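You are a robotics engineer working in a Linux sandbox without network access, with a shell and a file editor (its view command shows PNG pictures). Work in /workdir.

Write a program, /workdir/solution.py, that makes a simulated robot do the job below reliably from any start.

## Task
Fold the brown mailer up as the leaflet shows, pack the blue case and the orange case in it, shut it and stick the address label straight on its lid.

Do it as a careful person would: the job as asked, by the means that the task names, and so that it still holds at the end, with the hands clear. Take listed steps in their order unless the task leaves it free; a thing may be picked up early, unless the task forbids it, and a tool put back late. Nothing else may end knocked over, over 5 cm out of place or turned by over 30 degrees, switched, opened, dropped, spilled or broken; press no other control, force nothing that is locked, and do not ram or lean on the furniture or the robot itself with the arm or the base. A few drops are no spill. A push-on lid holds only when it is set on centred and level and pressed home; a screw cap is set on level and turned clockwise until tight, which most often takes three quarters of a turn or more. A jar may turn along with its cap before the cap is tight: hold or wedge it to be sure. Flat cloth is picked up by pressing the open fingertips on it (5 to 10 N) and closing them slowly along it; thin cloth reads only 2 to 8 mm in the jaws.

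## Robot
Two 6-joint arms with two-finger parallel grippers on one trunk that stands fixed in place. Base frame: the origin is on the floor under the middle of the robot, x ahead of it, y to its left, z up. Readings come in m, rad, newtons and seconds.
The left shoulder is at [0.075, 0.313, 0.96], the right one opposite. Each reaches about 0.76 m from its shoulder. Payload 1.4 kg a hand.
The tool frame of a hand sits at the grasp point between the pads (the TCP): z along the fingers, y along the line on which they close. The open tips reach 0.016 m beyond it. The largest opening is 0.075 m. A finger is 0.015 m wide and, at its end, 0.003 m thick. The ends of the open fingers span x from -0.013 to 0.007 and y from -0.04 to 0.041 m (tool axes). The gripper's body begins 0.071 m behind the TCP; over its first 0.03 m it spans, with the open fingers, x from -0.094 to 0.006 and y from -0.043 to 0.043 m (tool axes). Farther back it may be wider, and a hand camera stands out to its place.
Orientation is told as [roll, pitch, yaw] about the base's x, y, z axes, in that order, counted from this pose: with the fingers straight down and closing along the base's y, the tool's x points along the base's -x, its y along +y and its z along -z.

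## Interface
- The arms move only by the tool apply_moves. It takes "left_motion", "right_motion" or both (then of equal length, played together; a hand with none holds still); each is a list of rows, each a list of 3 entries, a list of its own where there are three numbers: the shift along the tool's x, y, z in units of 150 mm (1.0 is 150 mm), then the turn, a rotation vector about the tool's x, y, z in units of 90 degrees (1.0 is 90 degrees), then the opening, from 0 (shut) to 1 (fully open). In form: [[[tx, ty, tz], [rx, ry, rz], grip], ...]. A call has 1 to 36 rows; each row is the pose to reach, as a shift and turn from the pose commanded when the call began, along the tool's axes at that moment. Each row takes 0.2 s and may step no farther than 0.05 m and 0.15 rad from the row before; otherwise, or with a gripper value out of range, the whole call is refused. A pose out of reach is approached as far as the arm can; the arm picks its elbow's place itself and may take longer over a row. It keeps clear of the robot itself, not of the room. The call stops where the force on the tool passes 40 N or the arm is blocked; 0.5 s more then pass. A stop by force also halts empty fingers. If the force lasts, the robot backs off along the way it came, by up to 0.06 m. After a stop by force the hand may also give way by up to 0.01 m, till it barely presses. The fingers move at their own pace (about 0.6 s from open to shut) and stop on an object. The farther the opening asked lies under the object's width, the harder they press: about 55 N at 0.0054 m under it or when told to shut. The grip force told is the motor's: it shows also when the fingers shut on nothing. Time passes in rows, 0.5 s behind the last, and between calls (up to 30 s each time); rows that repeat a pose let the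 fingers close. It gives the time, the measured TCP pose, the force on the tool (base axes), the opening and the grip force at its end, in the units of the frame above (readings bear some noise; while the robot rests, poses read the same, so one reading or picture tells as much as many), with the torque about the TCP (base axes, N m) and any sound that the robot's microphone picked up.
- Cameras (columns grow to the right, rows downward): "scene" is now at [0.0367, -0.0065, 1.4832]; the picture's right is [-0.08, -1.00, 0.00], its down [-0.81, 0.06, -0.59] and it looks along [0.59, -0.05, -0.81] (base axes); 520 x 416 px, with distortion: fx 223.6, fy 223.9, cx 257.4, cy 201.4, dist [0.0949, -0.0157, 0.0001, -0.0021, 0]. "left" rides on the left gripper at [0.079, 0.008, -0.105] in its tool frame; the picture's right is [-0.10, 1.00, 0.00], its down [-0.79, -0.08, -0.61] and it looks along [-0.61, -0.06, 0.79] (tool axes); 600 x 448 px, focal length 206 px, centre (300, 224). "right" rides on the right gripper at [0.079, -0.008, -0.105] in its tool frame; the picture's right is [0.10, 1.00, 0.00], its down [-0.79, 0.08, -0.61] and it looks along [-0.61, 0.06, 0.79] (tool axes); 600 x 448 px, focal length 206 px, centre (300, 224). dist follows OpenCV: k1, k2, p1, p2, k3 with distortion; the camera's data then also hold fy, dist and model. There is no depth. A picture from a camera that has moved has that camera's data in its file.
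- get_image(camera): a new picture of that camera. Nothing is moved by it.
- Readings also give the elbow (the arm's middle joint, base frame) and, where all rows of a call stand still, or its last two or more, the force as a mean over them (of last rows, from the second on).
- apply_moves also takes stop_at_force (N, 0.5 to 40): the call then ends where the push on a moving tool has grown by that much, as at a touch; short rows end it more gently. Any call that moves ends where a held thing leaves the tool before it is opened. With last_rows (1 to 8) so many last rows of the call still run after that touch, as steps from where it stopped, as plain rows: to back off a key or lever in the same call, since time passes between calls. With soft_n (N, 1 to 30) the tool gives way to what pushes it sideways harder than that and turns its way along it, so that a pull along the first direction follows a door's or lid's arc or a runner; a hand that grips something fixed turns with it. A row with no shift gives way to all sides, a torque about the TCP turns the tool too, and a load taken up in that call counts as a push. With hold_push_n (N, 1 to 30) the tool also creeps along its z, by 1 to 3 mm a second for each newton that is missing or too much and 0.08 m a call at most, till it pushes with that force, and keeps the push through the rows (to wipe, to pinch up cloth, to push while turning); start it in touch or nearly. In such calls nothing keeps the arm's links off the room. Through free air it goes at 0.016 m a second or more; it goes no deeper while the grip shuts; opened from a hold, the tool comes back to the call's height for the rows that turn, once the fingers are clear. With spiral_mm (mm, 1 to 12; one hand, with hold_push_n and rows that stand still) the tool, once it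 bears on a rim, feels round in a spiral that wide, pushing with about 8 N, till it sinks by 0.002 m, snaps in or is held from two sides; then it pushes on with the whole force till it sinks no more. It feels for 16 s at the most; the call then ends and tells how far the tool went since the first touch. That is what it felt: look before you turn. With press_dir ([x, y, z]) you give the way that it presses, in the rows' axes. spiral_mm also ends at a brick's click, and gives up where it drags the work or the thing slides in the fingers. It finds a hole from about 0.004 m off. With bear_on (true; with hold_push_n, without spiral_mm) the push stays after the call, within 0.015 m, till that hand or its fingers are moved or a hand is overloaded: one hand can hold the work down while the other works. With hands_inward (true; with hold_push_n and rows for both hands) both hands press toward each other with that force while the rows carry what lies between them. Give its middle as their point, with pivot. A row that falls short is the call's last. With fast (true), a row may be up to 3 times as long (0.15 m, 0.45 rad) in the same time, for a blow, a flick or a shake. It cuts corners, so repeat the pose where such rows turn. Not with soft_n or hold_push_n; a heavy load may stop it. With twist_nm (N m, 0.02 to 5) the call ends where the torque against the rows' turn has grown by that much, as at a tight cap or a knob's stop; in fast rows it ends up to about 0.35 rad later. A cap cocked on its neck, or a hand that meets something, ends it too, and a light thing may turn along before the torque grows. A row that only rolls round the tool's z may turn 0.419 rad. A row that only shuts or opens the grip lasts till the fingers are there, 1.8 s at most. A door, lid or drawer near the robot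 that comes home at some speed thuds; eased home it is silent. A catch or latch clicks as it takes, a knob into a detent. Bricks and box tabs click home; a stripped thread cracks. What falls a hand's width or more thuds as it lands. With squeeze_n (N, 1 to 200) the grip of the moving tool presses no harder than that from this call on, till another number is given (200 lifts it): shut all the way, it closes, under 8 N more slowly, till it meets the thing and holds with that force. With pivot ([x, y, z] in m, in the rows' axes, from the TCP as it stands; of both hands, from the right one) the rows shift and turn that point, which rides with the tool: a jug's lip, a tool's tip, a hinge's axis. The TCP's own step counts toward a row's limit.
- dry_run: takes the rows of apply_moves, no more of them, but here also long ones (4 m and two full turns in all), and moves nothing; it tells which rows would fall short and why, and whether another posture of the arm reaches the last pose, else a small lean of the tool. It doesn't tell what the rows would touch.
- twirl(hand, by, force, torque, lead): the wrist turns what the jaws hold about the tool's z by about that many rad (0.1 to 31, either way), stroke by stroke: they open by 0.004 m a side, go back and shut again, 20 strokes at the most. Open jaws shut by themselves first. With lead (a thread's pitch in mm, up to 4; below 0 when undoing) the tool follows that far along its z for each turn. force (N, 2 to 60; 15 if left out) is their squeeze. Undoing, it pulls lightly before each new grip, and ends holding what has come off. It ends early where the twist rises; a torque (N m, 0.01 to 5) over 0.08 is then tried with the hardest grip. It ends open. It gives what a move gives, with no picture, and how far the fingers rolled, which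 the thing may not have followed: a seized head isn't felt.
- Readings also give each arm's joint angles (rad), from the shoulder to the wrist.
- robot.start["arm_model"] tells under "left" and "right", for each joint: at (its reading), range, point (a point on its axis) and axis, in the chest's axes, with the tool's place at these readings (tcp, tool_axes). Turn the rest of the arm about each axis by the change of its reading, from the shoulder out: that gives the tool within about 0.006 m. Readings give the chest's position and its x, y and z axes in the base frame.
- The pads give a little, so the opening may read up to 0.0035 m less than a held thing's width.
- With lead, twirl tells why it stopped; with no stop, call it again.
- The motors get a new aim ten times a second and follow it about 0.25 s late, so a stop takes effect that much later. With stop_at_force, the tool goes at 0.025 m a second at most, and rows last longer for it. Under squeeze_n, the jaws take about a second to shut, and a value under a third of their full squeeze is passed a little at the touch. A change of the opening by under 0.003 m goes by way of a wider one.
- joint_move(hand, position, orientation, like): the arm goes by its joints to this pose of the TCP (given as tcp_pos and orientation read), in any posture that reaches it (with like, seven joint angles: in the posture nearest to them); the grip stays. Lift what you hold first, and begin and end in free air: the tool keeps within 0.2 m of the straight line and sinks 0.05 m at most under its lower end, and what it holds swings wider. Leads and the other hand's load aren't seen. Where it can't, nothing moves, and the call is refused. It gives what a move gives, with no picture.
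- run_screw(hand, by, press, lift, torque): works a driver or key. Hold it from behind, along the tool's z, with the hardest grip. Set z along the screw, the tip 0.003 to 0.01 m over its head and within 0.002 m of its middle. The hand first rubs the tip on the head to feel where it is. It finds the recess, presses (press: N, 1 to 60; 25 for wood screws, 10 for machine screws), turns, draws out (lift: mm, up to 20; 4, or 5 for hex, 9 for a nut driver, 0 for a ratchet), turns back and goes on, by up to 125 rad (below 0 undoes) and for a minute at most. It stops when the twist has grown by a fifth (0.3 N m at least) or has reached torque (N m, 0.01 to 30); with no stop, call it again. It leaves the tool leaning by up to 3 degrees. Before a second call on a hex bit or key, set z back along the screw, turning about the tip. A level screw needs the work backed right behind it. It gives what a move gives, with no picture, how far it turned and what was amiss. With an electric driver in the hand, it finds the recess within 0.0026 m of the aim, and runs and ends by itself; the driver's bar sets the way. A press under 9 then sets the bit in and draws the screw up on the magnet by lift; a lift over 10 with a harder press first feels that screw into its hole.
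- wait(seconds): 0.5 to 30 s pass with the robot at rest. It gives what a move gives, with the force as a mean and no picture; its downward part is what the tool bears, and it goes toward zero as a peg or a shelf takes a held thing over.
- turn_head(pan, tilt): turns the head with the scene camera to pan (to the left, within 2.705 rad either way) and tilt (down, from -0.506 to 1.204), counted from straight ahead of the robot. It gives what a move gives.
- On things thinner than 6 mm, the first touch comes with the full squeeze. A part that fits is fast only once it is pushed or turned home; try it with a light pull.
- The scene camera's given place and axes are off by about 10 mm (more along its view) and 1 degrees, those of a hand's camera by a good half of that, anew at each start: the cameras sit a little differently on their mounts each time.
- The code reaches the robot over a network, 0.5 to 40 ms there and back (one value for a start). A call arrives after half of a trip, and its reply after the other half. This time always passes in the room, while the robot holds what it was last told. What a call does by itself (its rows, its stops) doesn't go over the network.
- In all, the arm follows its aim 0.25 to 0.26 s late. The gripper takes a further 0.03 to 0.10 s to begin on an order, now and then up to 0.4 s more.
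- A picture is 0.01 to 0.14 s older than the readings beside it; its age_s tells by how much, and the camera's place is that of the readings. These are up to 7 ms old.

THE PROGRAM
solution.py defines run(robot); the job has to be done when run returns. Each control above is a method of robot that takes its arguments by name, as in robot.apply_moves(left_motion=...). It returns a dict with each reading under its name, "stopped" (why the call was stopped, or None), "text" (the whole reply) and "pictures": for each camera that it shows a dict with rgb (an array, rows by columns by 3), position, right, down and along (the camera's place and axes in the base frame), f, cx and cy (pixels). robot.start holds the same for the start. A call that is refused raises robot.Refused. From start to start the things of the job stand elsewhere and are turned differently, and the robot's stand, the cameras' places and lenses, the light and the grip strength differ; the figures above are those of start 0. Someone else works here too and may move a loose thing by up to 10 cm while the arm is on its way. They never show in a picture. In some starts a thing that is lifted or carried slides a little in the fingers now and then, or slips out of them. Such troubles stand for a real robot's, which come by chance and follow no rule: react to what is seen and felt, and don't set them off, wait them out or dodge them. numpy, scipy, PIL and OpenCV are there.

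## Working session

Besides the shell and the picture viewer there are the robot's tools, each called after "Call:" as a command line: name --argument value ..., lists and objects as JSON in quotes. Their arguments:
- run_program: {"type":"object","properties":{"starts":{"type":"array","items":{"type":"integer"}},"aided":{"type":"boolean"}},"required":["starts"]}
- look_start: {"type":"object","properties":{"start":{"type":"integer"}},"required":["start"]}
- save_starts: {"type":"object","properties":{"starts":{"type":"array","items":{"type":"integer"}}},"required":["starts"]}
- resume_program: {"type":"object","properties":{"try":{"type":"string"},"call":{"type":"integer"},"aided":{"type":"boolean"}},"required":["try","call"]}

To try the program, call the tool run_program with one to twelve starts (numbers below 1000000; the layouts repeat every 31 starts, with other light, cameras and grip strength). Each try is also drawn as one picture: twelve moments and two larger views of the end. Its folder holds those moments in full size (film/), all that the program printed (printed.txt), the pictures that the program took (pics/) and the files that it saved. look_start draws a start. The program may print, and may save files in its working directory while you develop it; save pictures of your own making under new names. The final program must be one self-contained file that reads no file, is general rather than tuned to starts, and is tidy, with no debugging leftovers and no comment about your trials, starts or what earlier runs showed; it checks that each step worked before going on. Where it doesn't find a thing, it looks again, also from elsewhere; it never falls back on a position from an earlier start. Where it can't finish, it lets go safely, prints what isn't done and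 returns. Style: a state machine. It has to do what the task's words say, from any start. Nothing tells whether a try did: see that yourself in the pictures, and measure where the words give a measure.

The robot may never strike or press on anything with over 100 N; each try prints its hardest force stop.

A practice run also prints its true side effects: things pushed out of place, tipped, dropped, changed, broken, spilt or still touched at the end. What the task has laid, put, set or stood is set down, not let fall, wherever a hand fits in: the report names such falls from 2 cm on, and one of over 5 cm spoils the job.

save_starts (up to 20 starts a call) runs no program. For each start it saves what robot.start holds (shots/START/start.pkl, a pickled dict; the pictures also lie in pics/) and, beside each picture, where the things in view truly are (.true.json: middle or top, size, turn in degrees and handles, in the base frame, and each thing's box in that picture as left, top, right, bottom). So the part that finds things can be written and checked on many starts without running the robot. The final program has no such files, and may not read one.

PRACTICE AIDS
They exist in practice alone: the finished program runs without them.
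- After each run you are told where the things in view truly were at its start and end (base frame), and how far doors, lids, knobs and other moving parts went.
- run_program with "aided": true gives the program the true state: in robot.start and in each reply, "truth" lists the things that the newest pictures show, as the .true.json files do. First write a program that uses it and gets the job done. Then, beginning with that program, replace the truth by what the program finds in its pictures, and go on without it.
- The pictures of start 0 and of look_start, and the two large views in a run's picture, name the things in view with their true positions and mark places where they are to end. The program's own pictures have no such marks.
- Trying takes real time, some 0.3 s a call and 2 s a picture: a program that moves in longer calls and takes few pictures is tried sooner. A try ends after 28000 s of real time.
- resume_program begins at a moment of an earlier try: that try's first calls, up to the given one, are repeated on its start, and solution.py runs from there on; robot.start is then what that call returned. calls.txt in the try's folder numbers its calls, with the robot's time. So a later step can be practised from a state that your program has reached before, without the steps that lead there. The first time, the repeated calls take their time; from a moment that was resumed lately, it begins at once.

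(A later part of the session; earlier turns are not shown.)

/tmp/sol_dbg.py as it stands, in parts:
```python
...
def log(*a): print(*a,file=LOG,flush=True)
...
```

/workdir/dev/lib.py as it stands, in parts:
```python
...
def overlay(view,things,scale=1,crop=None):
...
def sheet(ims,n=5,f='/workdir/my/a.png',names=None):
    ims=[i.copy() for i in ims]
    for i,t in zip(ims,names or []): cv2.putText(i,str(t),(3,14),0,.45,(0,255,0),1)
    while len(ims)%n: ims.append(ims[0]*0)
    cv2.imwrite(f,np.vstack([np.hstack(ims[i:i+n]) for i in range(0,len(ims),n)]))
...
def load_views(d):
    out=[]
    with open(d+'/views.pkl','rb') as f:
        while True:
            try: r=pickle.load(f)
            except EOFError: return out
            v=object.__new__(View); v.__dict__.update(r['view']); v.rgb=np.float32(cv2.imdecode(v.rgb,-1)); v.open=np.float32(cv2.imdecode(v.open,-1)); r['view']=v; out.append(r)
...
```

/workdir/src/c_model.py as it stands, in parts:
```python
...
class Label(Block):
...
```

```bash
cd /workdir; awk '/def take_label/{f=1} f' src/j_job.py | head -230
```

```text
    def take_label(self):
        """Pinch the end of the label that stands out from the feeder, and peel it off upward."""
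        self.find_label(self.look())
        self.choose_label_hold([self.mailer])

        def way(y, z, grip):
            return label_way(self.label, self.label_hold, (0, y, z), grip, self.label_rise)

        self.go("right", way(-62, 13, 0.5))
        fit = Fit(self.label, [self.look("right")], {"x": 0.004, "y": 0.004, "yaw": 3}, "bright")
        note("label", self.label, fit); compare(self)  #DEV
        if fit.share > 0.7 and apart(fit.thing, self.label) < 0.015:
            self.set_label(fit.thing)
        else:
            before = self.label
            self.find_label(self.look())
            if apart(before, self.label) > 0.01:
                raise Moved("the label has been moved")
        misses = min(self.visits["take_label"] - 1, 2)
        pinch = partial(label_pinch, self.label, self.label_hold, self.label_rise)
        under = pinch(-18 - 6 * misses, 0.6, 11 + 2 * misses)
        self.run("right", under.but(self.label.way(0, -0.016, 0)), under, step=0.01, rest=1)
        self.run("right", pinch(self.label_rise / 2, 0.3, 11 + 2 * misses), step=0.006)
        self.run("right", pinch(self.label_rise, 0, 11 + 2 * misses), rest=6, squeeze_n=20)
        self.run("right", *[way(y, z, 0) for y, z in ((-22, 15), (-20, 25), (-14, 45), (-10, 75))], step=0.005)
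        return "stick_label"

    def sight_label(self):
        """Hold the label over the lid and look at both.
        Gives the box as the right hand has to take it to be, for the label to land right."""
        m = self.measure()
        self.go("right", label_way(m, self.label_hold, (LABEL_X, LABEL_PINCH, 110), 0, 30))
        x, y, z = m.at(LABEL_X, LABEL_PINCH + 24 * np.cos(30 * DEG), 110 - 24 * np.sin(30 * DEG))
        usual = Label(x=x, y=y, z=z - TABLE, yaw=m["yaw"], pitch=-30)
        view = self.peer("left", usual.middle, usual.middle + m.way(-0.07, 0.01, 0.19))
        m = self.measure(view=view)
        rough, _ = search(view, usual, view.evidence("bright"), range(-24, 25, 6), *around(usual, 0.025), z - TABLE, 0.002)
        fit = Fit(rough, [view], {"x": 0.003, "y": 0.003, "z": 0.003, "yaw": 4, "pitch": 4}, "paper")
        note("held label", usual, fit, TRUTH.get("address label"))  #DEV
        if fit.count < 15 or fit.share < 0.5:
            raise Trouble("the right hand doesn't hold the label")
        turn = fit.thing["yaw"] - usual["yaw"]
        pinch = m.at(LABEL_X, LABEL_PINCH, 0) + usual.at(0, -24, 0) - fit.thing.at(0, -24, 0)
        return m.placed((LABEL_X, LABEL_PINCH), pinch, m["yaw"] - turn)

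    def stick_label(self):
        """Lay the label on the lid, hold it there with the left hand, let it go and smooth it down."""
        aimed = self.sight_label()
        m = self.mailer

        def way(y, z, rise=25, grip=0.0, down=0):
            return label_way(aimed, self.label_hold, (LABEL_X, LABEL_PINCH + y, z), grip, rise, down)

        def wipe(y, z, down=0):
            return wipe_way(m, LABEL_X, y, z, down)

        self.run("right", way(0, 110, 30), way(0, 95, 30), way(-1, 87, 30), step=0.006)
        self.run("right", way(-5, 76, 27), way(-6, 67), way(-6, 62, down=1), step=0.004, rest=1)
        self.go("left", wipe(23, 85), margin=0.008)
        self.run("left", wipe(23, 64), wipe(23, 58, 2), wipe(23, 58, 6), step=0.006, rest=1)
        self.run("right", way(-6, 67, grip=0.16), rest=1, squeeze_n=200)
        self.run("right", way(-27, 68, grip=0.16), way(-38, 80, grip=0.16), step=0.004)
        self.park("right")
        self.run("left", wipe(-2, 58, 6), wipe(-28, 58, 6), step=0.006)
        self.lift_off("left", 0.05)
        self.park()
        return "smooth_label"

    def smooth_label(self):
        """See that the label lies on the lid, and press its middle and its corners on."""
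        m = self.measure()
        view = self.peer("left", m.at(0, 0, 58), m.at(-70, -10, 250))
        m = self.measure(view=view)
        x, y, z = m.at(LABEL_X, 0, 58)
        rough, filled = search(view, Label(x=x, y=y, z=z - TABLE, yaw=m["yaw"]), view.evidence("bright"), range(-40, 41, 8),
                               (x - 0.035, x + 0.035), (y - 0.05, y + 0.05), z - TABLE, 0.002)
        fit = Fit(rough, [view], {"x": 0.003, "y": 0.003, "yaw": 4}, "paper")
        note("stuck label %.2f" % filled, fit, m.own(fit.thing.middle), fit.thing["yaw"] - m["yaw"]); dev_label()  #DEV
        if filled < 0.4 or fit.share < 0.6:
            raise Trouble("the label doesn't lie on the lid")
        spots = [m.own(fit.thing.at(x, y, 0))[:2] for x, y in ((0, 0), (-15, 24), (15, 24), (15, -24), (-15, -24))]
        self.go("left", wipe_way(m, *spots[0], 85), margin=0.008)
        for x, y in spots:
            way = partial(wipe_way, m, x, y)
            self.run("left", way(72), way(62), way(58, 2), way(58, 6), step=0.008, rest=1)
            self.run("left", way(58), way(72), step=0.008, ramp=3)
        self.lift_off("left")
        self.park()
        dev_label()  #DEV
        self.done.add("label")
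        return "check_lid"

    def review_label(self):
        """See whether the label is still on its feeder, in the right hand or on the lid."""
        self.withdraw("left")
        if not self.parked("right"):
            self.lift_off("right", 0.04)
            self.go("right", PARK["right"].but(grip=self["right"].goal.grip))
        with suppress(Trouble):
            self.find_label(self.look())
            return "take_label"
        return "smooth_label" if self["right"].goal.grip else "stick_label"
```

```bash
cd /workdir; for f in runs/12[0-5]_start*/log.txt; do h=$(grep "held label" $f | tail -1 | sed -E "s/.*held label <x ([-0-9]+) y ([-0-9]+) z ([-0-9]+) yaw ([-0-9]+) pitch ([-0-9]+)> <x ([-0-9]+) y ([-0-9]+) z ([-0-9]+) yaw ([-0-9]+) pitch ([-0-9]+)> (n[0-9]+\/[0-9.]+) sd ([0-9. ]+) .*'centre': \[([^]]+)\].*'yaw': ([-0-9.]+), 'tilt': ([0-9]+).*/usual \1 \2 \3 \4 | fit \6 \7 \8 \9 | /"); t=$(grep "held label" $f | tail -1 | grep -oE "n[0-9]+/[0-9.]+ sd [0-9. ]+|'centre': \[[^]]+\]|'yaw': [-0-9.]+|'tilt': [0-9]+" | tr '\n' ' '); e=$(grep "true label" $f | tail -1 | grep -oE "turn [-0-9.]+"); echo "$(basename $(dirname $f)) $(grep 'held label' $f | tail -1 | grep -oE '<[^>]+>' | sed -E 's/<x [-0-9]+ y [-0-9]+ z [-0-9]+ //; s/>//' | tr '\n' '|') $t $e" | sed -E "s/'centre': \[[^]]+\]//"; done | cut -c1-170
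```

```text
120_start58   
121_start59   
122_start58   
123_start61 yaw -80 pitch -30|yaw -81 pitch -30| n29/0.63 sd 1.4 1.0 2.9 2.1 3.5   'yaw': -81.0 'tilt': 35  turn 0.000
123_start62 yaw -81 pitch -30|yaw -81 pitch -31| n46/0.98 sd 1.2 1.1 2.5 1.9 3.1   'yaw': -81.0 'tilt': 34  turn 0.000
123_start63 yaw -83 pitch -30|yaw -83 pitch -30| n43/0.98 sd 1.4 1.1 2.5 2.0 3.2   'yaw': -84.0 'tilt': 33  turn -2.000
123_start64 yaw -80 pitch -30|yaw -80 pitch -30| n43/0.91 sd 1.3 1.1 2.7 1.9 3.3   'yaw': -79.0 'tilt': 34  turn -1.000
123_start65 yaw -82 pitch -30|yaw -82 pitch -30| n42/0.89 sd 1.4 1.0 2.6 2.0 3.4   'yaw': -82.0 'tilt': 34  turn 0.000
123_start66 yaw -85 pitch -30|yaw -85 pitch -31| n43/0.91 sd 1.3 1.0 2.5 1.8 3.1   'yaw': -85.0 'tilt': 34  turn 0.000
123_start67 yaw -82 pitch -30|yaw -81 pitch -31| n43/0.91 sd 1.3 0.9 2.4 1.8 3.1   'yaw': -81.0 'tilt': 34  turn -1.000
123_start68 yaw -87 pitch -30|yaw -86 pitch -30| n44/0.96 sd 1.3 1.0 2.6 1.9 3.2   'yaw': -85.0 'tilt': 34  turn 0.000
123_start69 yaw -81 pitch -30|yaw -81 pitch -31| n41/0.98 sd 1.3 1.0 2.4 1.9 3.2   'yaw': -81.0 'tilt': 34  turn 0.000
123_start70 yaw -77 pitch -30|yaw -101 pitch -30| n0/0.00 sd 3.0 3.0 3.0 4.0 4.0   'yaw': -53.0 'tilt': 0  
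123_start71 yaw -81 pitch -30|yaw -82 pitch -30| n45/0.94 sd 1.4 1.0 2.6 1.9 3.3   'yaw': -80.0 'tilt': 33  turn 1.000
123_start72 yaw -81 pitch -30|yaw -83 pitch -31| n43/0.88 sd 1.5 1.1 2.7 2.2 3.3   'yaw': -81.0 'tilt': 34  turn 2.000
124_start70 yaw -77 pitch -30|yaw -77 pitch -31| n45/0.94 sd 1.3 1.0 2.4 1.8 3.1   'yaw': -77.0 'tilt': 33  turn -1.000
124_start73 yaw -75 pitch -30|yaw -76 pitch -30| n43/1.00 sd 1.3 1.0 2.5 1.8 3.3   'yaw': -75.0 'tilt': 34  turn 0.000
124_start74   
124_start75 yaw -80 pitch -30|yaw -80 pitch -31| n45/1.00 sd 1.3 1.0 2.4 1.8 3.2   'yaw': -80.0 'tilt': 34  turn 0.000
124_start76 yaw -80 pitch -30|yaw -80 pitch -30| n45/0.94 sd 1.3 1.0 2.5 1.9 3.2   'yaw': -80.0 'tilt': 35  turn -1.000
124_start77 yaw -79 pitch -30|yaw -79 pitch -31| n46/0.98 sd 1.3 1.0 2.5 1.8 3.2   'yaw': -79.0 'tilt': 33  turn 0.000
124_start78 yaw -81 pitch -30|yaw -82 pitch -30| n43/0.90 sd 1.3 1.0 2.5 1.8 3.2   'yaw': -82.0 'tilt': 34  turn 0.000
124_start79 yaw -82 pitch -30|yaw -82 pitch -31| n42/0.91 sd 1.3 1.0 2.5 1.9 3.3   'yaw': -82.0 'tilt': 33  turn -1.000
124_start80 yaw -82 pitch -30|yaw -82 pitch -31| n47/1.00 sd 1.1 0.9 2.3 1.8 2.9   'yaw': -82.0 'tilt': 33  turn -1.000
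124_start81 yaw -79 pitch -30|yaw -79 pitch -31| n45/0.94 sd 1.3 1.0 2.5 1.9 3.1   'yaw': -79.0 'tilt': 33  turn 0.000
124_start82 yaw -81 pitch -30|yaw -80 pitch -30| n44/0.94 sd 1.3 0.9 2.5 1.8 3.2   'yaw': -81.0 'tilt': 34  turn 1.000
124_start83 yaw -81 pitch -30|yaw -81 pitch -30| n43/0.96 sd 1.3 1.0 2.5 1.9 3.3   'yaw': -81.0 'tilt': 35  turn 0.000
125_start74 yaw -83 pitch -30|yaw -83 pitch -31| n45/0.98 sd 1.2 1.1 2.4 2.0 3.0   'yaw': -84.0 'tilt': 34  turn 0.000
125_start84 yaw -80 pitch -30|yaw -80 pitch -30| n44/0.94 sd 1.3 1.0 2.5 1.9 3.1   'yaw': -80.0 'tilt': 33  turn 0.000
125_start85 yaw -80 pitch -30|yaw -80 pitch -30| n40/0.85 sd 1.3 1.0 2.7 2.0 3.5   'yaw': -79.0 'tilt': 34  turn -1.000
125_start86 yaw -80 pitch -30|yaw -81 pitch -31| n45/1.00 sd 1.3 1.0 2.4 1.8 3.1   'yaw': -81.0 'tilt': 33  turn 0.000
125_start87 yaw -81 pitch -30|yaw -81 pitch -30| n36/0.90 sd 1.3 1.1 2.8 2.2 3.5   'yaw': -82.0 'tilt': 33  turn 0.000
125_start88 yaw -81 pitch -30|yaw -80 pitch -31| n48/1.00 sd 1.2 1.0 2.4 1.9 3.0   'yaw': -81.0 'tilt': 34  turn -1.000
125_start89 yaw -79 pitch -30|yaw -78 pitch -31| n42/0.95 sd 1.3 1.0 2.4 1.8 3.2   'yaw': -79.0 'tilt': 34  turn -1.000
125_start90 yaw -67 pitch -30|yaw -66 pitch -31| n43/0.93 sd 1.2 1.1 2.5 1.8 3.2   'yaw': -67.0 'tilt': 34  turn -1.000
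125_start91 yaw -81 pitch -30|yaw -81 pitch -30| n45/0.92 sd 1.3 0.9 2.5 1.7 3.2   'yaw': -81.0 'tilt': 34  turn 0.000
125_start92 yaw -68 pitch -30|yaw -68 pitch -31| n42/0.93 sd 1.3 1.2 2.6 2.0 3.4   'yaw': -68.0 'tilt': 35  turn 1.000
125_start93 yaw -79 pitch -30|yaw -74 pitch -29| n34/0.97 sd 1.5 1.4 2.6 2.5 3.4   'yaw': -79.0 'tilt': 34  turn -5.000
125_start94 yaw -83 pitch -30|yaw -82 pitch -30| n45/1.00 sd 1.3 1.0 2.5 1.8 3.3   'yaw': -83.0 'tilt': 34  turn 0.000
```

```bash
cd /workdir; ls runs/125_start93/ | head -20; ls runs/125_start93/pics | tail -30; cat dev/lib.py | head -60
```

```text
at_bend_flap.pkl
at_check_lid-473.pkl
at_check_lid.pkl
at_clear_cases.pkl
at_crease_back.pkl
at_fold_ears-206.pkl
at_fold_ears.pkl
at_fold_wings-335.pkl
at_fold_wings.pkl
at_lift_side-230.pkl
at_lift_side.pkl
at_look_round.pkl
at_pack-333.pkl
at_pack.pkl
at_pinch_side.pkl
at_place_box.pkl
at_press_lid.pkl
at_raise_floor.pkl
at_review_box.pkl
at_roll_side-237.pkl
399_scene.json
399_scene.png
418_scene.json
418_scene.png
420_scene.json
420_scene.png
435_scene.json
435_scene.png
437_scene.json
437_scene.png
462_scene.json
462_scene.png
464_left.json
464_left.png
466_scene.json
466_scene.png
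468_right.json
468_right.png
473_scene.json
473_scene.png
476_left.json
476_left.png
488_scene.json
488_scene.png
490_left.json
490_left.png
505_scene.json
505_scene.png
507_left.json
507_left.png
import sys,os,glob,pickle,json,time
exec(compile(''.join(open(f).read() for f in sorted(glob.glob('/workdir/src/[a-y]_*.py')))+open('/workdir/dev/hooks.py').read().replace("open('log.txt', 'a')","sys.stdout"),'lib','exec'))
def overlay(view,things,scale=1,crop=None):
    im=cv2.resize(np.uint8(np.clip(view.rgb[...,::-1]*(0.7+0.3*view.open[...,None]),0,255)),None,fx=scale,fy=scale,interpolation=cv2.INTER_CUBIC); U=[]
    for t,col in things:
        i,p,n=skyline(view,t,rim_of(t)); u=(view.project(carried(t.slabs(),i,p))+.5)*scale-.5 if len(i) else []; U+=list(u)
        for q in u: cv2.circle(im,tuple(np.int32(q*8)),5,col,-1,cv2.LINE_AA,3)
    if crop and U:
        U=np.array(U); c=(U.min(0)+U.max(0))/2; s=max(np.ptp(U[:,0])/crop[0],np.ptp(U[:,1])/crop[1])*1.25; s=max(s,.6)
        im=cv2.warpAffine(im,np.array([[1/s,0,crop[0]/2-c[0]/s],[0,1/s,crop[1]/2-c[1]/s]]),crop,flags=cv2.INTER_AREA)
    elif crop: im=cv2.resize(im,crop)
    return im
def sheet(ims,n=5,f='/workdir/my/a.png',names=None):
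    ims=[i.copy() for i in ims]
    for i,t in zip(ims,names or []): cv2.putText(i,str(t),(3,14),0,.45,(0,255,0),1)
    while len(ims)%n: ims.append(ims[0]*0)
    cv2.imwrite(f,np.vstack([np.hstack(ims[i:i+n]) for i in range(0,len(ims),n)]))
def rundir(n): return sorted(glob.glob('/workdir/runs/%03d_*'%n[0]+str(n[1]) if isinstance(n,tuple) else '/workdir/runs/%03d_*'%n))[0]
def load_views(d):
    out=[]
    with open(d+'/views.pkl','rb') as f:
        while True:
            try: r=pickle.load(f)
            except EOFError: return out
            v=object.__new__(View); v.__dict__.update(r['view']); v.rgb=np.float32(cv2.imdecode(v.rgb,-1)); v.open=np.float32(cv2.imdecode(v.open,-1)); r['view']=v; out.append(r)
def load_cell(path,cls=None):
    c=object.__new__(cls or globals().get('Job',Cell)); c.__dict__.update(thaw(pickle.load(open(path,'rb')))); return c
```

```bash
cd /workdir; cat src/e_see.py
```

```text
# ---------------------------------------------------------------- finding things in pictures

# For each colour: a strong and a weak channel, and the logarithm of their ratio (per unit of the table's warmth, and beyond).
TINTS = {"card": (0, 2, 1, 0.12), "orange": (0, 1, 0.4, 0.21), "blue": (2, 0, -1, 0.38), "paper": (2, 0, -1, -0.15)}


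class View:
    """A picture without its distortion, the place and axes of its camera, and what the arms hide in it."""

    def __init__(self, picture, p, R, warmth=None, arms=()):
        self.p, self.R, self.warmth = p, R, warmth
        self.focal = np.array([picture["f"], picture.get("fy", picture["f"])])
        self.centre = np.array([picture["cx"], picture["cy"]])
        self.rgb = np.float32(picture["rgb"])
        self.size = self.rgb.shape[1::-1]
        if "dist" in picture:
            K = np.array([[self.focal[0], 0, self.centre[0]], [0, self.focal[1], self.centre[1]], [0, 0, 1]])
            maps = cv2.initUndistortRectifyMap(K, np.array(picture["dist"], float), None, K, self.size, cv2.CV_32FC1)
            self.rgb = np.maximum(cv2.remap(self.rgb, *maps, cv2.INTER_CUBIC), 0)
        self.open = np.float32(self.rgb.max(2) > 0)
        for ball in arms:
            depth = self.depth(ball[:3])
            if depth > ball[3] + 0.02:
                radius = (ball[3] + 0.002 + 0.012 * depth) * self.focal[0] * np.linalg.norm(ball[:3] - p) / depth ** 2
                cv2.circle(self.open, tuple(np.int32(self.project(ball[:3]))), int(radius + 1), 0, -1)

    def depth(self, points):
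        return (points - self.p) @ self.R[:, 2]

    def project(self, points):
        own = (points - self.p) @ self.R
        return np.clip(own[..., :2] / np.maximum(own[..., 2:], 0.005) * self.focal + self.centre, -3000, 3000)

    @cached_property
    def colour(self):
        """How much more red than blue each pixel holds, how much green beside them, and how bright it is; as logarithms."""
        red, green, blue = cv2.split(np.log(cv2.GaussianBlur(self.rgb, (0, 0), 0.7) + 4))
        return red - blue, green - (red + blue) / 2, green

    @cached_property
    def table_light(self):
        return np.percentile(self.colour[2][abs(self.colour[0] - self.warmth) < 0.04], 70)

    def evidence(self, name):
        """For each pixel, how much it speaks for a thing of a colour."""
        warmth, light = self.colour[0] - self.warmth, self.colour[2] - self.table_light
        if name == "card":
            return np.where((warmth > 0.12) & (warmth < 0.95), 1.0, -1.0)
        if name == "dark":
            return np.where((warmth < -0.22) & (light < -0.5), 1.0, -0.5)
        if name == "bright":
            return np.where((warmth < -0.08) & (light > -0.25), 1.0, -0.5)
        return np.where((self.tint(name) > 8) & (light > -1.7), 1.0, 0.0)

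    def tint(self, name):
        """A picture that is above zero on things of a colour, and blends evenly across their edges."""
        channels = cv2.split(self.rgb + 4)
        if name == "bright":
            return (channels[1] - 0.65 * np.exp(self.table_light)) / 4
        strong, weak, share, beyond = TINTS[name]
        ratio = np.exp((share * self.warmth + beyond) / 2)
        return channels[strong] / ratio - channels[weak] * ratio

    def outline(self, thing):
        """A mask of what a thing would cover."""
        mask = np.zeros(self.size[::-1], np.uint8)
        for R, t, outline, thickness in thing.slabs():
            faces = np.vstack([outline + EZ * thickness / 2, outline - EZ * thickness / 2]) @ R.T + t
            cv2.fillConvexPoly(mask, cv2.convexHull(np.int32(self.project(faces) * 16)), 1, cv2.LINE_8, 4)
        return mask

    def filling(self, thing, colour="card"):
        """By how many pixels a colour outweighs others in a thing's outline."""
        return np.sum(self.outline(thing) * self.evidence(colour) * self.open)


def sample(image, pixels):
    pixels = np.float32(pixels)
    rows = pixels.reshape(-1, pixels.shape[-2], 2)
    return cv2.remap(np.float32(image), rows[..., 0], rows[..., 1], cv2.INTER_LINEAR).reshape(pixels.shape[:-1])


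def plan_grid(x, y, z, step):
    """Points of a level grid over two ranges."""
    X, Y = np.meshgrid(np.arange(*x, step), np.arange(*y, step), indexing="ij")
    return np.stack([X, Y, np.full_like(X, z)], -1)


def table_warmth(view):
    """The table's colour: the shade that is most common along with that of the card, which is a fixed step warmer."""
    pixels = view.project(plan_grid((0.25, 0.68), (-0.3, 0.35), TABLE, 0.004))
    warmth, _, light = (sample(channel, pixels) for channel in view.colour)
    warmth = warmth[(sample(view.open, pixels) > 0.99) & (light > 4.3)]
    shades = np.arange(-0.1, 0.45, 0.01)
    share = [np.mean(abs(warmth - w) < 0.03) * (np.mean(abs(warmth - w - 0.235) < 0.04) + 0.02) for w in shades]
    return float(np.median(warmth[abs(warmth - shades[np.argmax(share)]) < 0.05]))


def around(thing, reach):
    """The ranges of x and y within some reach of a thing."""
    return [(thing[axis] - reach, thing[axis] + reach) for axis in "xy"]


def search(view, thing, evidence, turns, x, y, height=0.0, step=0.004):
    """Try a thing at all places of two ranges and at some turns: the best one, and how well the evidence fills it."""
    reach = max(np.linalg.norm(outline @ R.T + t - thing.middle, axis=1).max() for R, t, outline, _ in thing.slabs()) + 0.03
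    n = int(reach / step)
    grid = plan_grid((x[0] - n * step, x[1] + n * step), (y[0] - n * step, y[1] + n * step), TABLE + height, step)
    field = sample(evidence * view.open, view.project(grid))
    near = view.project(plan_grid((-n - 0.01, n), (-n - 0.01, n), 0, 1) * step + [thing["x"], thing["y"], TABLE + height])
    best = (-np.inf, thing, 0.0)
    for turn in turns:
        turned = thing.but(yaw=thing["yaw"] + turn)
        shape = sample(view.outline(turned), near)
        score = cv2.matchTemplate(field, shape, cv2.TM_CCORR)
        i, j = np.unravel_index(score.argmax(), score.shape)
        if score[i, j] > best[0]:
            best = score[i, j], turned.but(x=grid[i + n, j + n, 0], y=grid[i + n, j + n, 1]), score[i, j] / max(shape.sum(), 1)
    return best[1:]


def rim_of(thing, step=0.004):
    """Points along the rims of a thing's plates: the plate's number, the point and the way that the rim runs there."""
    rim = []
    for i, (_, _, outline, _) in enumerate(thing.slabs()):
        for a, b in zip(outline, np.roll(outline, -1, 0)):
            n = int(np.linalg.norm(b - a) / step - 0.5)
            rim += [(i, *(a + (b - a) * (k + 1) / (n + 1)), *unit(b - a)) for k in range(n)]
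    rim = np.array(rim)
    return np.int32(rim[:, 0]), rim[:, 1:4], rim[:, 4:]


def carried(slabs, index, points):
    """Points of plates, taken into the room."""
    R, t = (np.array([slab[k] for slab in slabs])[index] for k in (0, 1))
    return np.einsum("nij,nj->ni", R, points) + t


def skyline(view, thing, rim):
    """The rim points that a view should show against the background: plate, point, and the outward way in the picture."""
    slabs, (index, points, runs) = thing.slabs(), rim
    half = np.array([slab[3] / 2 for slab in slabs])[index, None] * EZ
    here, ahead, above = (view.project(carried(slabs, index, points + d)) for d in (0, runs * 1e-3, half))
    normal = (ahead - here)[:, ::-1] * [1, -1]
    length = np.linalg.norm(normal, axis=1)
    normal = np.vstack([normal, -normal]) / (np.tile(length, 2)[:, None] + 1e-9)
    index, length = np.tile(index, 2), np.tile(length, 2)
    points = np.tile(points, (2, 1)) + np.tile(half, (2, 1)) * np.sign(np.sum(np.tile(above - here, (2, 1)) * normal, 1))[:, None]
    room = carried(slabs, index, points)
    probes = view.project(room)[:, None] + normal[:, None] * np.array([2.0, 3.5])[:, None]
    depth = view.depth(room)
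    keep = (sample(view.outline(thing), probes).max(1) < 0.3) & (sample(view.open, probes).min(1) > 0.99)
    keep &= (depth > 0.04) & (length * depth > 0.25e-3 * view.focal[0])
    return index[keep], points[keep], normal[keep]


def edge_offsets(tint, view, pixels, normals, spans):
    """How far outward of some pixels a colour ends, and whether it does so clearly."""
    steps = np.arange(-int(spans.max()) - 4, int(spans.max()) + 4.1, 0.5)
    lines = pixels[:, None] + normals[:, None] * steps[:, None]
    profile, free = sample(tint, lines), sample(view.open, lines) > 0.99
    level = gaussian_filter1d(profile, 1.5)
    fall = -gaussian_filter1d(profile, 2.0, order=1)
    crossing = (np.roll(level, 4, 1) > 0) & (np.roll(level, -4, 1) < 0) & np.roll(free, 5, 1) & np.roll(free, -5, 1)
    peak = crossing & (fall >= np.roll(fall, 1, 1)) & (fall > np.roll(fall, -1, 1))
    peak &= (fall > 0.8) & (abs(steps) <= spans[:, None])
    k = np.clip(np.argmax(peak * np.sqrt(abs(fall)) * np.exp(-(steps / spans[:, None]) ** 2), 1), 1, len(steps) - 2)
    rows = np.arange(len(k))
    a, b, c = fall[rows, k - 1], fall[rows, k], fall[rows, k + 1]
    return steps[k] + 0.25 * np.clip((a - c) / (a - 2 * b + c - 1e-9), -1, 1), peak[rows, k]


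class Fit:
    """A thing laid onto its skyline in some views. free tells what may change in its state, and by about how much."""

    def __init__(self, thing, views, free, colour="card"):
        names, prior = list(free), np.array(list(free.values()), float)
        start, rim = np.array([thing[name] for name in names]), rim_of(thing)
        tints = [view.tint(colour) for view in views]
        shift = np.zeros(len(names))
        information = np.eye(len(names))  #DEV
        self.thing, self.count, self.share = thing, 0, 0.0
        for looseness in (1.0, 0.8, 0.55, 0.35, 0.2, 0.1, 0.05, 0.0):
            rows = self._measure(views, tints, rim, names, prior, looseness)
            if not rows:
                break
            slopes, offsets, found, spans, pixel = (np.concatenate(part) for part in zip(*rows))
            move = np.zeros(len(names))
            for tightness in (0.5, 0.35, 0.25, 0.2, 0.2):
                miss = offsets - slopes @ move
                weight = found / (1 + (miss / np.maximum(spans * tightness, np.maximum(0.7 * pixel, 1.2e-3))) ** 2) ** 2
                weight = weight / np.maximum(spans * tightness, 0.003) ** 2
                information = slopes.T @ (slopes * weight[:, None]) + np.eye(len(names))
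                move = np.linalg.solve(information, slopes.T @ (weight * offsets) - shift)
            shift = shift + move
            self.thing = thing.but(dict(zip(names, start + shift * prior)))
            agrees = found & (abs(offsets - slopes @ move) < np.maximum(pixel, 0.002))
            self.count, self.share = int(agrees.sum()), float(agrees.mean())
        self.spread = dict(zip(names, np.sqrt(np.diag(np.linalg.inv(information))) * prior))  #DEV

    def _measure(self, views, tints, rim, names, prior, looseness):
        """For each skyline point, in metres across the view: how it moves with the state and where the edge is seen."""
        thing, rows = self.thing, []
        nudged = [thing.but({name: thing[name] + 0.01 * size}).slabs() for name, size in zip(names, prior)]
        for view, tint in zip(views, tints):
            index, points, normals = skyline(view, thing, rim)
            if len(index):
                room = carried(thing.slabs(), index, points)
                pixels, pixel = view.project(room), view.depth(room) / view.focal[0]
                moves = [view.project(carried(slabs, index, points)) - pixels for slabs in nudged]
                slopes = np.array([np.sum(move * normals, 1) for move in moves]).T * 100
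                spans = np.minimum(np.maximum(2.5, 0.003 / pixel) + 2 * looseness * np.linalg.norm(slopes, axis=1), 45)
                offsets, found = edge_offsets(tint, view, pixels, normals, spans)
                rows.append((slopes * pixel[:, None], offsets * pixel, found, spans * pixel, pixel))
        return rows


def fit_mailer(mailer, view, free, guesses):
    """Lay the mailer onto a view with the likeliest of some folds: where it is believed to be, or else anywhere near."""
    def fitted(m):
        for options in guesses:
            m = max((m.but(folds) for folds in options), key=view.filling)
        return Fit(m, [view], free)

    fit = fitted(mailer)
    for m in [fit.thing] + [mailer.but(folds) for options in guesses[:1] for folds in options[::len(options) // 6 + 1]]:
        if fit.share < 0.7:
            rough, _ = search(view, m, view.evidence("card"), range(-40, 41, 5), *around(mailer, 0.13))
            fit = max(fit, fitted(rough), key=lambda fit: fit.count)
    return fit


def slit_width(view, box):
    """How wide a dark slit (mm) a view from the left shows between a box's side and its lid."""
    heights = np.arange(25, 78, 0.5)
    points = np.array([[box.at(-85, y, z) for z in heights] for y in range(-30, 11, 5)])
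    light = sample(view.colour[2], view.project(points))
    wall = np.median(light[:, heights < 45], axis=1, keepdims=True)
    return 0.5 * np.median(np.sum(light < wall - 0.38, axis=1))


def fingertip(rgb, finger):
    """The pixel of an open fingertip (0 or 1) in a hand's picture, if it stands against an even, bright ground."""
    grey = rgb.mean(2)
    top, left = 150, 190
    part = grey[top:250, left:410]
    dark, bright = np.percentile(part, 5), np.percentile(part[:60], 60)
    mask = cv2.morphologyEx(np.uint8(part < dark + 0.42 * (bright - dark)), cv2.MORPH_OPEN, np.ones((3, 3), np.uint8))
    labels = cv2.connectedComponents(mask)[1]
    roots = labels[-1, 145:205] if finger else labels[-1, 15:80]
    if not roots.any():
        return None
    ys, xs = np.nonzero(labels == np.bincount(roots[roots > 0]).argmax())
    u, v = int(round(xs[ys <= ys.min() + 1].mean())) + left, ys.min() + top
    if ys.min() < 8 or (u > 300) != finger:
        return None
    patch = grey[v - 6:v + 7, u - 11:u + 12]
    ground = np.r_[patch[1:4, 5:-5].ravel(), patch[3:8, 3:6].ravel(), patch[3:8, -6:-3].ravel()]
    contrast = np.median(ground) - np.percentile(grey[v + 6:v + 12, u - 5:u + 6], 25)
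    if ground.std() >= 0.1 * contrast:
        return None
    cover = np.clip((np.median(ground) - patch[:, 4:-4]) / contrast, -0.2, 1)
    width, solid = cover.sum(1), np.clip(cover - 0.15, 0, 1)
    k = np.argmax(width > 2)
    row = k - (width[k] - 2) / (width[k] - width[k - 1])
    return np.array([u + np.interp(row + 2, np.arange(13), solid @ np.arange(-7, 8) / (solid.sum(1) + 1e-9)), v - 6 + row])


class Bench:
    """The table as the scene camera sees it: its near edge, and how far points are from whatever else stands on it."""
    X, Y, STEP = (0.08, 0.98), (-0.8, 0.85), 0.005

    def __init__(self, view, things):
        warmth, green, light = view.colour
        bare = (abs(warmth - view.warmth) < 0.075) & (light > view.table_light - 0.7)
        bare &= abs(green - np.median(green[bare])) < 0.05
        grid = plan_grid(self.X, self.Y, TABLE, self.STEP)
        x, y = grid[..., 0], grid[..., 1]
        wide = cv2.morphologyEx(np.uint8(sample(bare, view.project(grid)) > 0.5), cv2.MORPH_OPEN, np.ones((5, 5), np.uint8))
        columns = wide.sum(0) > 12
        self.edge = np.median(x[wide.argmax(0), 0][columns & (y[0] < 0.5)]) + 0.008
        on_table = (x > self.edge + 0.012) & (y > y[0][columns].min() + 0.02)
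        for thing in things:
            bare |= cv2.dilate(view.outline(thing), np.ones((9, 9), np.uint8)) > 0
        taken = on_table & (sample(bare, view.project(grid)) < 0.5)
        _, labels, stats, _ = cv2.connectedComponentsWithStats(np.uint8(taken))
        taken &= stats[labels, cv2.CC_STAT_AREA] > 5
        self.levels = []
        for height, probes in ((0.018, ()), (0.095, (0.015, 0.03, 0.045)), (0.27, (0.07, 0.1, 0.13, 0.16))):
            for z in probes:
                taken &= sample(~bare * view.open, view.project(grid + EZ * z)) > 0.5
            taken &= (x > self.edge + 0.36) | (height < 0.1)
            self.levels.append((height, self.signed_distance(taken)))

    def signed_distance(self, taken):
        solid = cv2.morphologyEx(np.uint8(taken), cv2.MORPH_CLOSE, np.ones((9, 9), np.uint8))
        outside, inside = (cv2.distanceTransform(mask, cv2.DIST_L2, 5).clip(0, 200) for mask in (1 - solid, solid))
        return (outside - np.maximum(inside - 1, 0)) * self.STEP

    def distance(self, points):
        rows, columns = self.levels[0][1].shape
        i = np.clip(np.int32((points[:, 0] - self.X[0]) / self.STEP + 0.5), 0, rows - 1)
        j = np.clip(np.int32((points[:, 1] - self.Y[0]) / self.STEP + 0.5), 0, columns - 1)
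        out = np.array([(field[i, j], points[:, 2] - TABLE - height) for height, field in self.levels])
        return (np.linalg.norm(np.maximum(out, 0), axis=1) + np.minimum(out.max(1), 0)).min(0)
```

```bash
cd /workdir; cat > /tmp/t93.py <<'E'
exec(open('/workdir/dev/lib.py').read())
import re
ims=[];names=[]
for d in ['125_start93','125_start94','125_start87','123_start61','123_start72','125_start85']:
    d='/workdir/runs/'+d
    vs=load_views(d)
    line=[l for l in open(d+'/log.txt') if 'held label' in l][-1]
    t=float(line.split()[0])
    nums=[list(map(float,re.findall(r'-?\d+',s))) for s in re.findall(r'<([^>]+)>',line)[:2]]
    L=[Label(x=n[0]/1e3,y=n[1]/1e3,z=n[2]/1e3,yaw=n[3],pitch=n[4]) for n in nums]
    print([k for k in vs[-1]])
    cand=[r for r in vs if r['view'].size==(600,448)]
    r=min(cand,key=lambda r:abs(r.get('t',r.get('time',0))-t))
    ims.append(overlay(r['view'],[(L[0],(0,255,0)),(L[1],(0,0,255))],scale=4,crop=(480,400))); names.append(d[-7:])
sheet(ims,3,names=names)
E
python3 /tmp/t93.py
```

```text
['n', 't', 'camera', 'view', 'belief', 'truth']
['n', 't', 'camera', 'view', 'belief', 'truth']
['n', 't', 'camera', 'view', 'belief', 'truth']
['n', 't', 'camera', 'view', 'belief', 'truth']
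['n', 't', 'camera', 'view', 'belief', 'truth']
['n', 't', 'camera', 'view', 'belief', 'truth']
```

View /workdir/my/a.png

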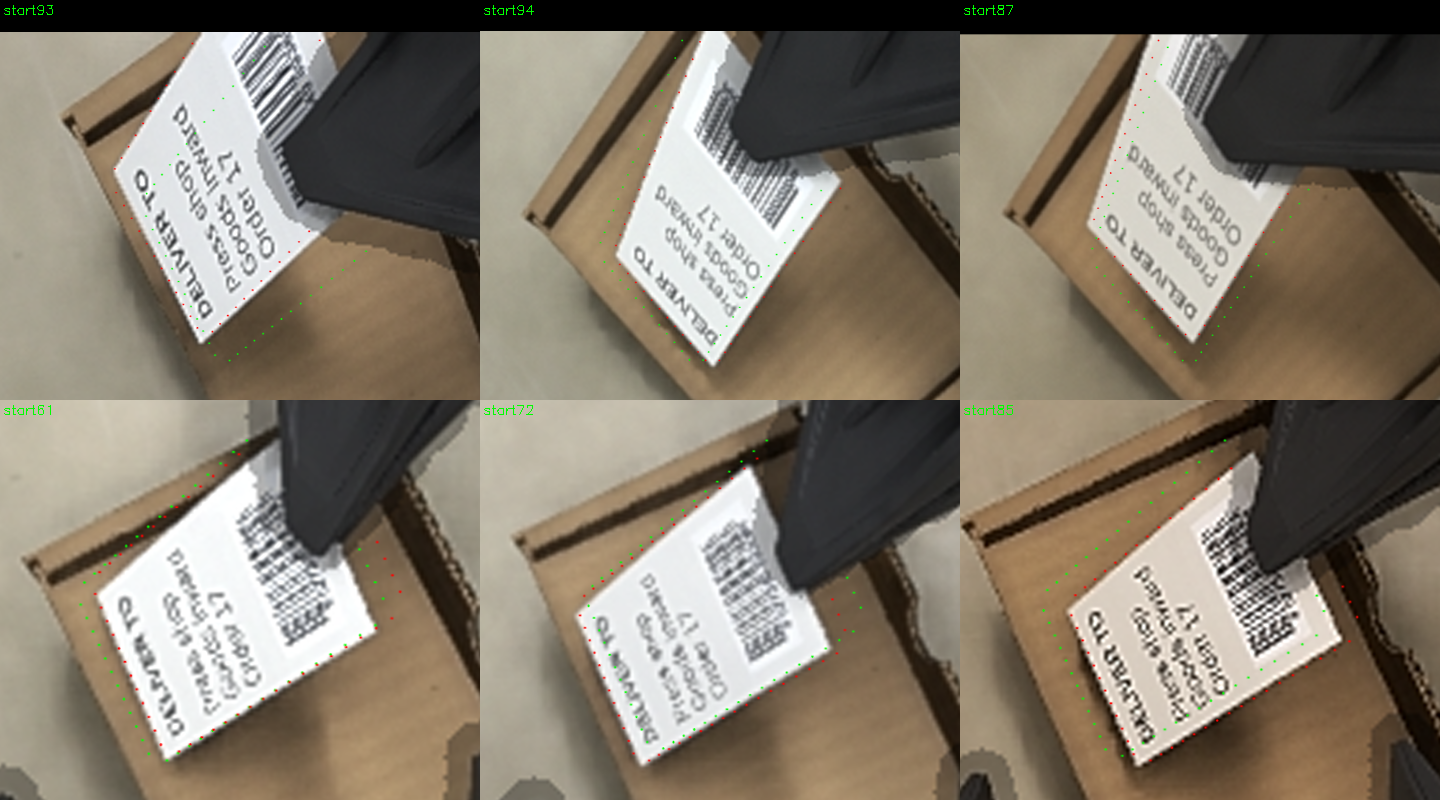

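```bash
cd /workdir; cat src/f_cell.py
```

```text
# ---------------------------------------------------------------- the robot at its table

CASES = ("blue", "orange")
FINGER_ENDS = np.array([[0.005, -0.039, TIP], [0.005, 0.039, TIP]])
SHIFT_PER_WRIST_OFFSET = np.array([0.19, 0, -0.04])
LOOSE = {"x": 0.006, "y": 0.006, "yaw": 3}
ADRIFT = {"x": 0.008, "y": 0.008, "z": 0.012, "yaw": 2, "roll": 3, "pitch": 3}


def lean(tilt, toward):
    """The way that the fingers point when the wrist leans by some degrees toward an azimuth."""
    return rot_z(toward * DEG) @ rot_y(tilt * DEG) @ -EZ


def leanings(tilts, step=20):
    """Tool axes of many kinds, each with how far it leans."""
    return [(tilt, aim(lean(tilt, toward), rot_z(camera * DEG)[:, 0])) for tilt in tilts
            for toward in (range(0, 360, step) if tilt else [0]) for camera in range(0, 360, step)]


def camera_of(picture):
    return np.array(picture["position"], float), np.array([picture["right"], picture["down"], picture["along"]], float).T


class Cell(Rig):
    """The robot together with what it knows of the things on its table."""

    def __init__(self, robot):
        super().__init__(robot)
        self.mailer = self.bench = self.feeder = self.label = self.scene_camera = None
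        self.cases, self.warmth, self.lens = {}, {}, {}
        for hand in HANDS:
            (p, R), (at, axes) = self[hand].read, camera_of(robot.start["pictures"][hand])
            self.lens[hand] = R.T @ (at - p), R.T @ axes

    # ------------------------------------------------------------ going places

    def obstacles(self, but=()):
        things = self.cases | {"feeder": self.feeder, "bench": self.bench}
        return {name: thing for name, thing in things.items() if thing is not None and name not in but}

    def space(self, hand, mailer=None, other=None, but=()):
        return Space(self[hand], self.obstacles(but), None if "mailer" in but else mailer or self.mailer,
                     None if "other arm" in but else other or self[OTHER[hand]].now)

    def run(self, hand, *ways, **options):
        """Lead one hand through waypoints that nothing should stop it on."""
        self.run_both({hand: list(ways)}, **options)

    def run_both(self, paths, **options):
        arrived = self.move(paths, **options)
        for hand, arm in self.arms.items():
            if arm.goal.grip:
                arm.holds = 0.0
            elif arm.gap < 0.25 * arm.holds:
                arm.holds = 0.0
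                raise Slipped("what the %s hand held has slipped out" % hand)
        if not arrived:
            raise Trouble("a move was stopped: %s" % (self.reply["stopped"] or "out of reach"))

    def go(self, hand, way, margin=0.02, **space):
        """Take a hand to a waypoint through free air."""
        space, start = self.space(hand, **space), self[hand].goal
        ways = space.route(start, way, margin) or space.route(start, way, margin / 3) or space.route(start, way, -0.003)
        if not ways:
            raise Trouble("the %s arm finds no clear way" % hand)
        self.run(hand, *ways, step=0.045, turn=0.14)

    def park(self, *hands):
        for hand in hands or HANDS:
            if not self.parked(hand):
                self.go(hand, PARK[hand])

    def parked(self, hand):
        return np.linalg.norm(self[hand].goal.p - PARK[hand].p) < 0.01

    # ------------------------------------------------------------ looking

    def camera_at(self, hand, p, R):
        """Where a hand's camera is when its tool is at a pose."""
        arm, (at, axes) = self[hand], self.lens[hand]
        return p + R @ (arm.mount_p + arm.mount_R @ at), R @ arm.mount_R @ axes

    def look(self, camera="scene"):
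        reply = self.robot.get_image(camera=camera)
        picture = reply["pictures"][camera]
        if camera == "scene":
            p, R = self.scene_camera or camera_of(picture)
        else:
            p, R = self.camera_at(camera, *self[camera].pose)
        view = View(picture, p, R, self.warmth.get(camera), np.vstack([arm_balls(h, self[h].now) for h in HANDS]))
        if view.warmth is None:
            view.warmth = self.warmth[camera] = table_warmth(view)
        dev_view(self, camera, view, reply)  #DEV
        return view

    def peer(self, hand, point, eye):
        """A view of a point, which a hand's camera takes from a place in the room."""
        space, (at, axes) = self.space(hand), self.camera_at(hand, np.zeros(3), np.eye(3))
        options = []
        for _, R in leanings((0, 20, 40, 60)):
            off = np.linalg.norm(unit(point - eye) @ R @ axes - unit([0, -0.5, 1]))
            if off < 0.4:
                options.append((0.02 * off, Way(eye - R @ at, R, 1.0)))
        way, room = best_of(options, lambda way: [space.gap(way)], 0.03)
        note("peer room %.0f" % (room * 1000))  #DEV
        if room < 0.003:
            raise Trouble("the %s hand has no room to look from" % hand)
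        self.go(hand, way)
        return self.look(hand)

    def views(self, point):
        """Views of a place on the table: the scene camera's, and then that of a hand which is free."""
        yield self.look()
        hand = "left" if point[1] > -0.1 else "right"
        if self.parked(hand):
            view = self.peer(hand, point, point + [-0.13, SIDE[hand] * 0.06, 0.33])
            self.park(hand)
            yield view

    def find_blank(self, view, free):
        """Look for the flat blank anywhere on the table."""
        rough, _ = search(view, Mailer(x=0.42), view.evidence("card"), range(0, 360, 6), (0.15, 0.7), (-0.35, 0.4), step=0.005)
        return Fit(rough, [view], free)

    def find_case(self, name, view, x=(0.15, 0.78), y=(-0.35, 0.55)):
        start = Case(x=np.mean(x), y=np.mean(y))
        rough, filled = search(view, start, view.evidence(name), range(0, 180, 12), x, y, height=0.012, step=0.003)
        fit = Fit(rough, [view], {"x": 0.004, "y": 0.004, "yaw": 8}, name)
        note("case", name, "filled %.2f" % filled, fit)  #DEV
        return fit.thing if filled > 0.15 and fit.count > 12 and fit.share > 0.28 else None

    def find_label(self, view):
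        """The white label on the dark feeder, from which it stands out toward the robot."""
        feeder, filled = search(view, Feeder(x=0.5, y=-0.3), view.evidence("dark"), range(0, 90, 10),
                                (self.bench.edge + 0.07, 0.78), (-0.5, 0.1), height=0.05)
        x, y = feeder["x"], feeder["y"]
        rough, bright = search(view, Label(x=x, y=y, z=0.075), view.evidence("bright"), range(-175, 0, 10),
                               (x - 0.07, x), (y - 0.06, y + 0.06), height=0.075, step=0.003)
        fit = Fit(rough, [view], {"x": 0.004, "y": 0.004, "yaw": 6}, "bright")
        note("label filled %.2f %.2f" % (filled, bright), fit)  #DEV
        if filled < 0.05 or bright < 0.25 or fit.share < 0.5:
            raise Trouble("the label isn't to be seen")
        self.set_label(fit.thing)

    def set_label(self, label):
        x, y, _ = label.at(0, 48, 0)
        self.label, self.feeder = label, Feeder(x=x, y=y, yaw=label["yaw"])

    def survey(self, view):
        """Find the cases, the label with its feeder and the rest of what stands on the table."""
        for name in CASES:
            self.cases[name] = self.find_case(name, view) or self.cases.get(name)
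        self.bench = Bench(view, [])
        self.find_label(view)
        things = [thing for thing in (self.mailer, self.feeder, self.label, *self.cases.values()) if thing]
        self.bench = Bench(view, things)

    # ------------------------------------------------------------ learning where the hands and cameras truly are

    def sighting_poses(self, hand, count):
        """Postures as different as can be from which a hand's camera sees much of the blank."""
        space, random = self.space(hand, other=PARK[OTHER[hand]]), np.random.default_rng(1)
        rim, poses = carried(self.mailer.slabs(), *rim_of(self.mailer, 0.03)[:2]), []
        for _ in range(6000):
            tip = self.mailer.at(0, 40, 0) + random.uniform([-0.17, -0.12, 0.07], [0.12, 0.3, 0.17]) * [1, SIDE[hand], 1]
            way = at_tip(tip, aim(lean(random.uniform(0, 70), random.uniform(0, 360)), random.normal(size=3) * [1, 1, 0]), 1.0)
            at, axes = self.camera_at(hand, way.p, way.R)
            x, y, z = ((rim - at) @ axes).T
            seen = (z > 0.08) & (z < 0.4) & (abs(x) < 1.3 * z) & (y > -z) & (y < 0.25 * abs(x) - 0.1 * z)
            if seen.mean() > 0.5 and space.gap(way) > 0.04:
                poses.append(way)
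                if len(poses) == 8 * count:
                    break
        if len(poses) < count:
            raise Trouble("the %s hand finds too few places to look at the blank from" % hand)
        joints = np.array([joints_for(hand, way.p, way.R) for way in poses]) * [1.5, 1, 1, 1, 1.5, 0.7]
        apart = np.linalg.norm(joints[:, None] - joints, axis=2)
        chosen, tour = [apart.sum(1).argmin()], []
        while len(chosen) < count:
            chosen.append(apart[chosen].min(0).argmax())
        while chosen:
            tour.append(min(chosen, key=lambda k: apart[tour[-1], k] if tour else 0))
            chosen.remove(tour[-1])
        return [poses[k] for k in tour]

    def sight_blank(self, view):
        """The pose of a view's camera in the blank's own frame, or None if the blank isn't well seen."""
        m = self.mailer
        rough, _ = search(view, m, view.evidence("card"), range(-9, 10, 3), *around(m, 0.08), step=0.005)
        for start in (m, rough):
            fit = Fit(start, [view], ADRIFT)
            fit = Fit(fit.thing, [view], {name: size / 2 for name, size in ADRIFT.items()})
            if fit.count > 90 and fit.share > 0.8:
                return fit.thing.own(view.p) / 1000, fit.thing.R.T @ view.R

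    def calibrate(self, count=11):
        """Work out the errors of the joints and of the cameras' mounts from many pictures of the flat blank."""
        shots, tips = [], {(hand, finger): [] for hand in HANDS for finger in (0, 1)}
        first = self.sight_blank(self.look())
        for hand in HANDS:
            for way in self.sighting_poses(hand, count):
                self.go(hand, way, margin=0.035)
                view = self.look(hand)
                shots.append([hand, sagged(hand, joints_for(hand, *self[hand].read)), view, None])
                for finger in (0, 1):
                    pixel = fingertip(view.rgb, finger)
                    if pixel is not None:
                        tips[hand, finger].append((pixel - view.centre) / view.focal)
            self.park(hand)
        last = self.sight_blank(self.look())
        if not first or not last or np.linalg.norm(first[0] - last[0]) > 0.012:
            raise Trouble("the blank didn't lie still while it was looked at")
        for _ in range(3):
            for shot in shots:
                hand, q, view, sighting = shot
                view.p, view.R = self.camera_by_joints(hand, q)
                shot[3] = sighting or self.sight_blank(view)
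            self.solve_errors([(hand, q, *sighting) for hand, q, _, sighting in shots if sighting], tips)
            if all(shot[3] for shot in shots):
                break
        note("sightings", [sum(1 for shot in shots if shot[0] == h and shot[3]) for h in HANDS], [len(t) for t in tips.values()])  #DEV
        if not all(tips.values()) or any(sum(1 for shot in shots if shot[0] == h and shot[3]) < 6 for h in HANDS):
            raise Trouble("the hands' cameras saw too little")
        self.scene_camera = self.mailer.at(*last[0] * 1000), self.mailer.R @ last[1]

    def camera_by_joints(self, hand, q):
        p, R = chain(hand, q + self[hand].offsets)[:2]
        return self.camera_at(hand, p + self[hand].shift, R)

    def solve_errors(self, sightings, tips):
        """Fit the blank's place and each arm's joint offsets, shift and camera mount to the sightings and the fingertips."""
        def adopt(values):
            for arm, v in zip(self.arms.values(), values[3:].reshape(2, 15)):
                arm.offsets, arm.shift = v[:6], v[6:9] + v[3] * SHIFT_PER_WRIST_OFFSET
                arm.mount_p, arm.mount_R = v[9:12], rot(v[12:])
            self.mailer = self.mailer.but(x=values[0], y=values[1], yaw=values[2])

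        def misses(values):
            adopt(values)
            out = [(values - usual) / spread]
            for hand, q, at, axes in sightings:
                p, R = self.camera_by_joints(hand, q)
                turn = rotvec(R @ (self.mailer.R @ axes).T)
                out += [(p - self.mailer.at(*at * 1000) + np.cross(turn, -EZ * at[2])) / 0.001, turn / (0.3 * DEG)]
            for (hand, finger), seen in tips.items():
                if seen:
                    p, R = self.camera_at(hand, np.zeros(3), np.eye(3))
                    end = (FINGER_ENDS[finger] - p) @ R
                    out.append((end[:2] / end[2] - np.median(seen, 0)) / 0.0015)
            return np.concatenate(out)

        arm_usual = np.r_[USUAL_OFFSETS, USUAL_SHIFT, np.zeros(6)]
        arm_spread = [0.008, 0.008, 0.012, 0.05, 0.03, 0.04] + [0.004] * 3 + [0.008] * 3 + [0.012] * 3
        usual = np.r_[self.mailer["x"], self.mailer["y"], self.mailer["yaw"], arm_usual, arm_usual]
        spread = np.r_[0.03, 0.03, 3, arm_spread, arm_spread]
        solution = least_squares(misses, usual, x_scale=spread, loss="soft_l1", f_scale=1.5, max_nfev=20)
        adopt(solution.x)
        note("solved rms %.2f" % np.sqrt(np.mean(solution.fun ** 2)), *[(np.degrees(a.offsets), a.shift * 1e3) for a in self.arms.values()])  #DEV
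        for arm in self.arms.values():
            arm.goal = Way(*arm.pose, arm.goal.grip)
```

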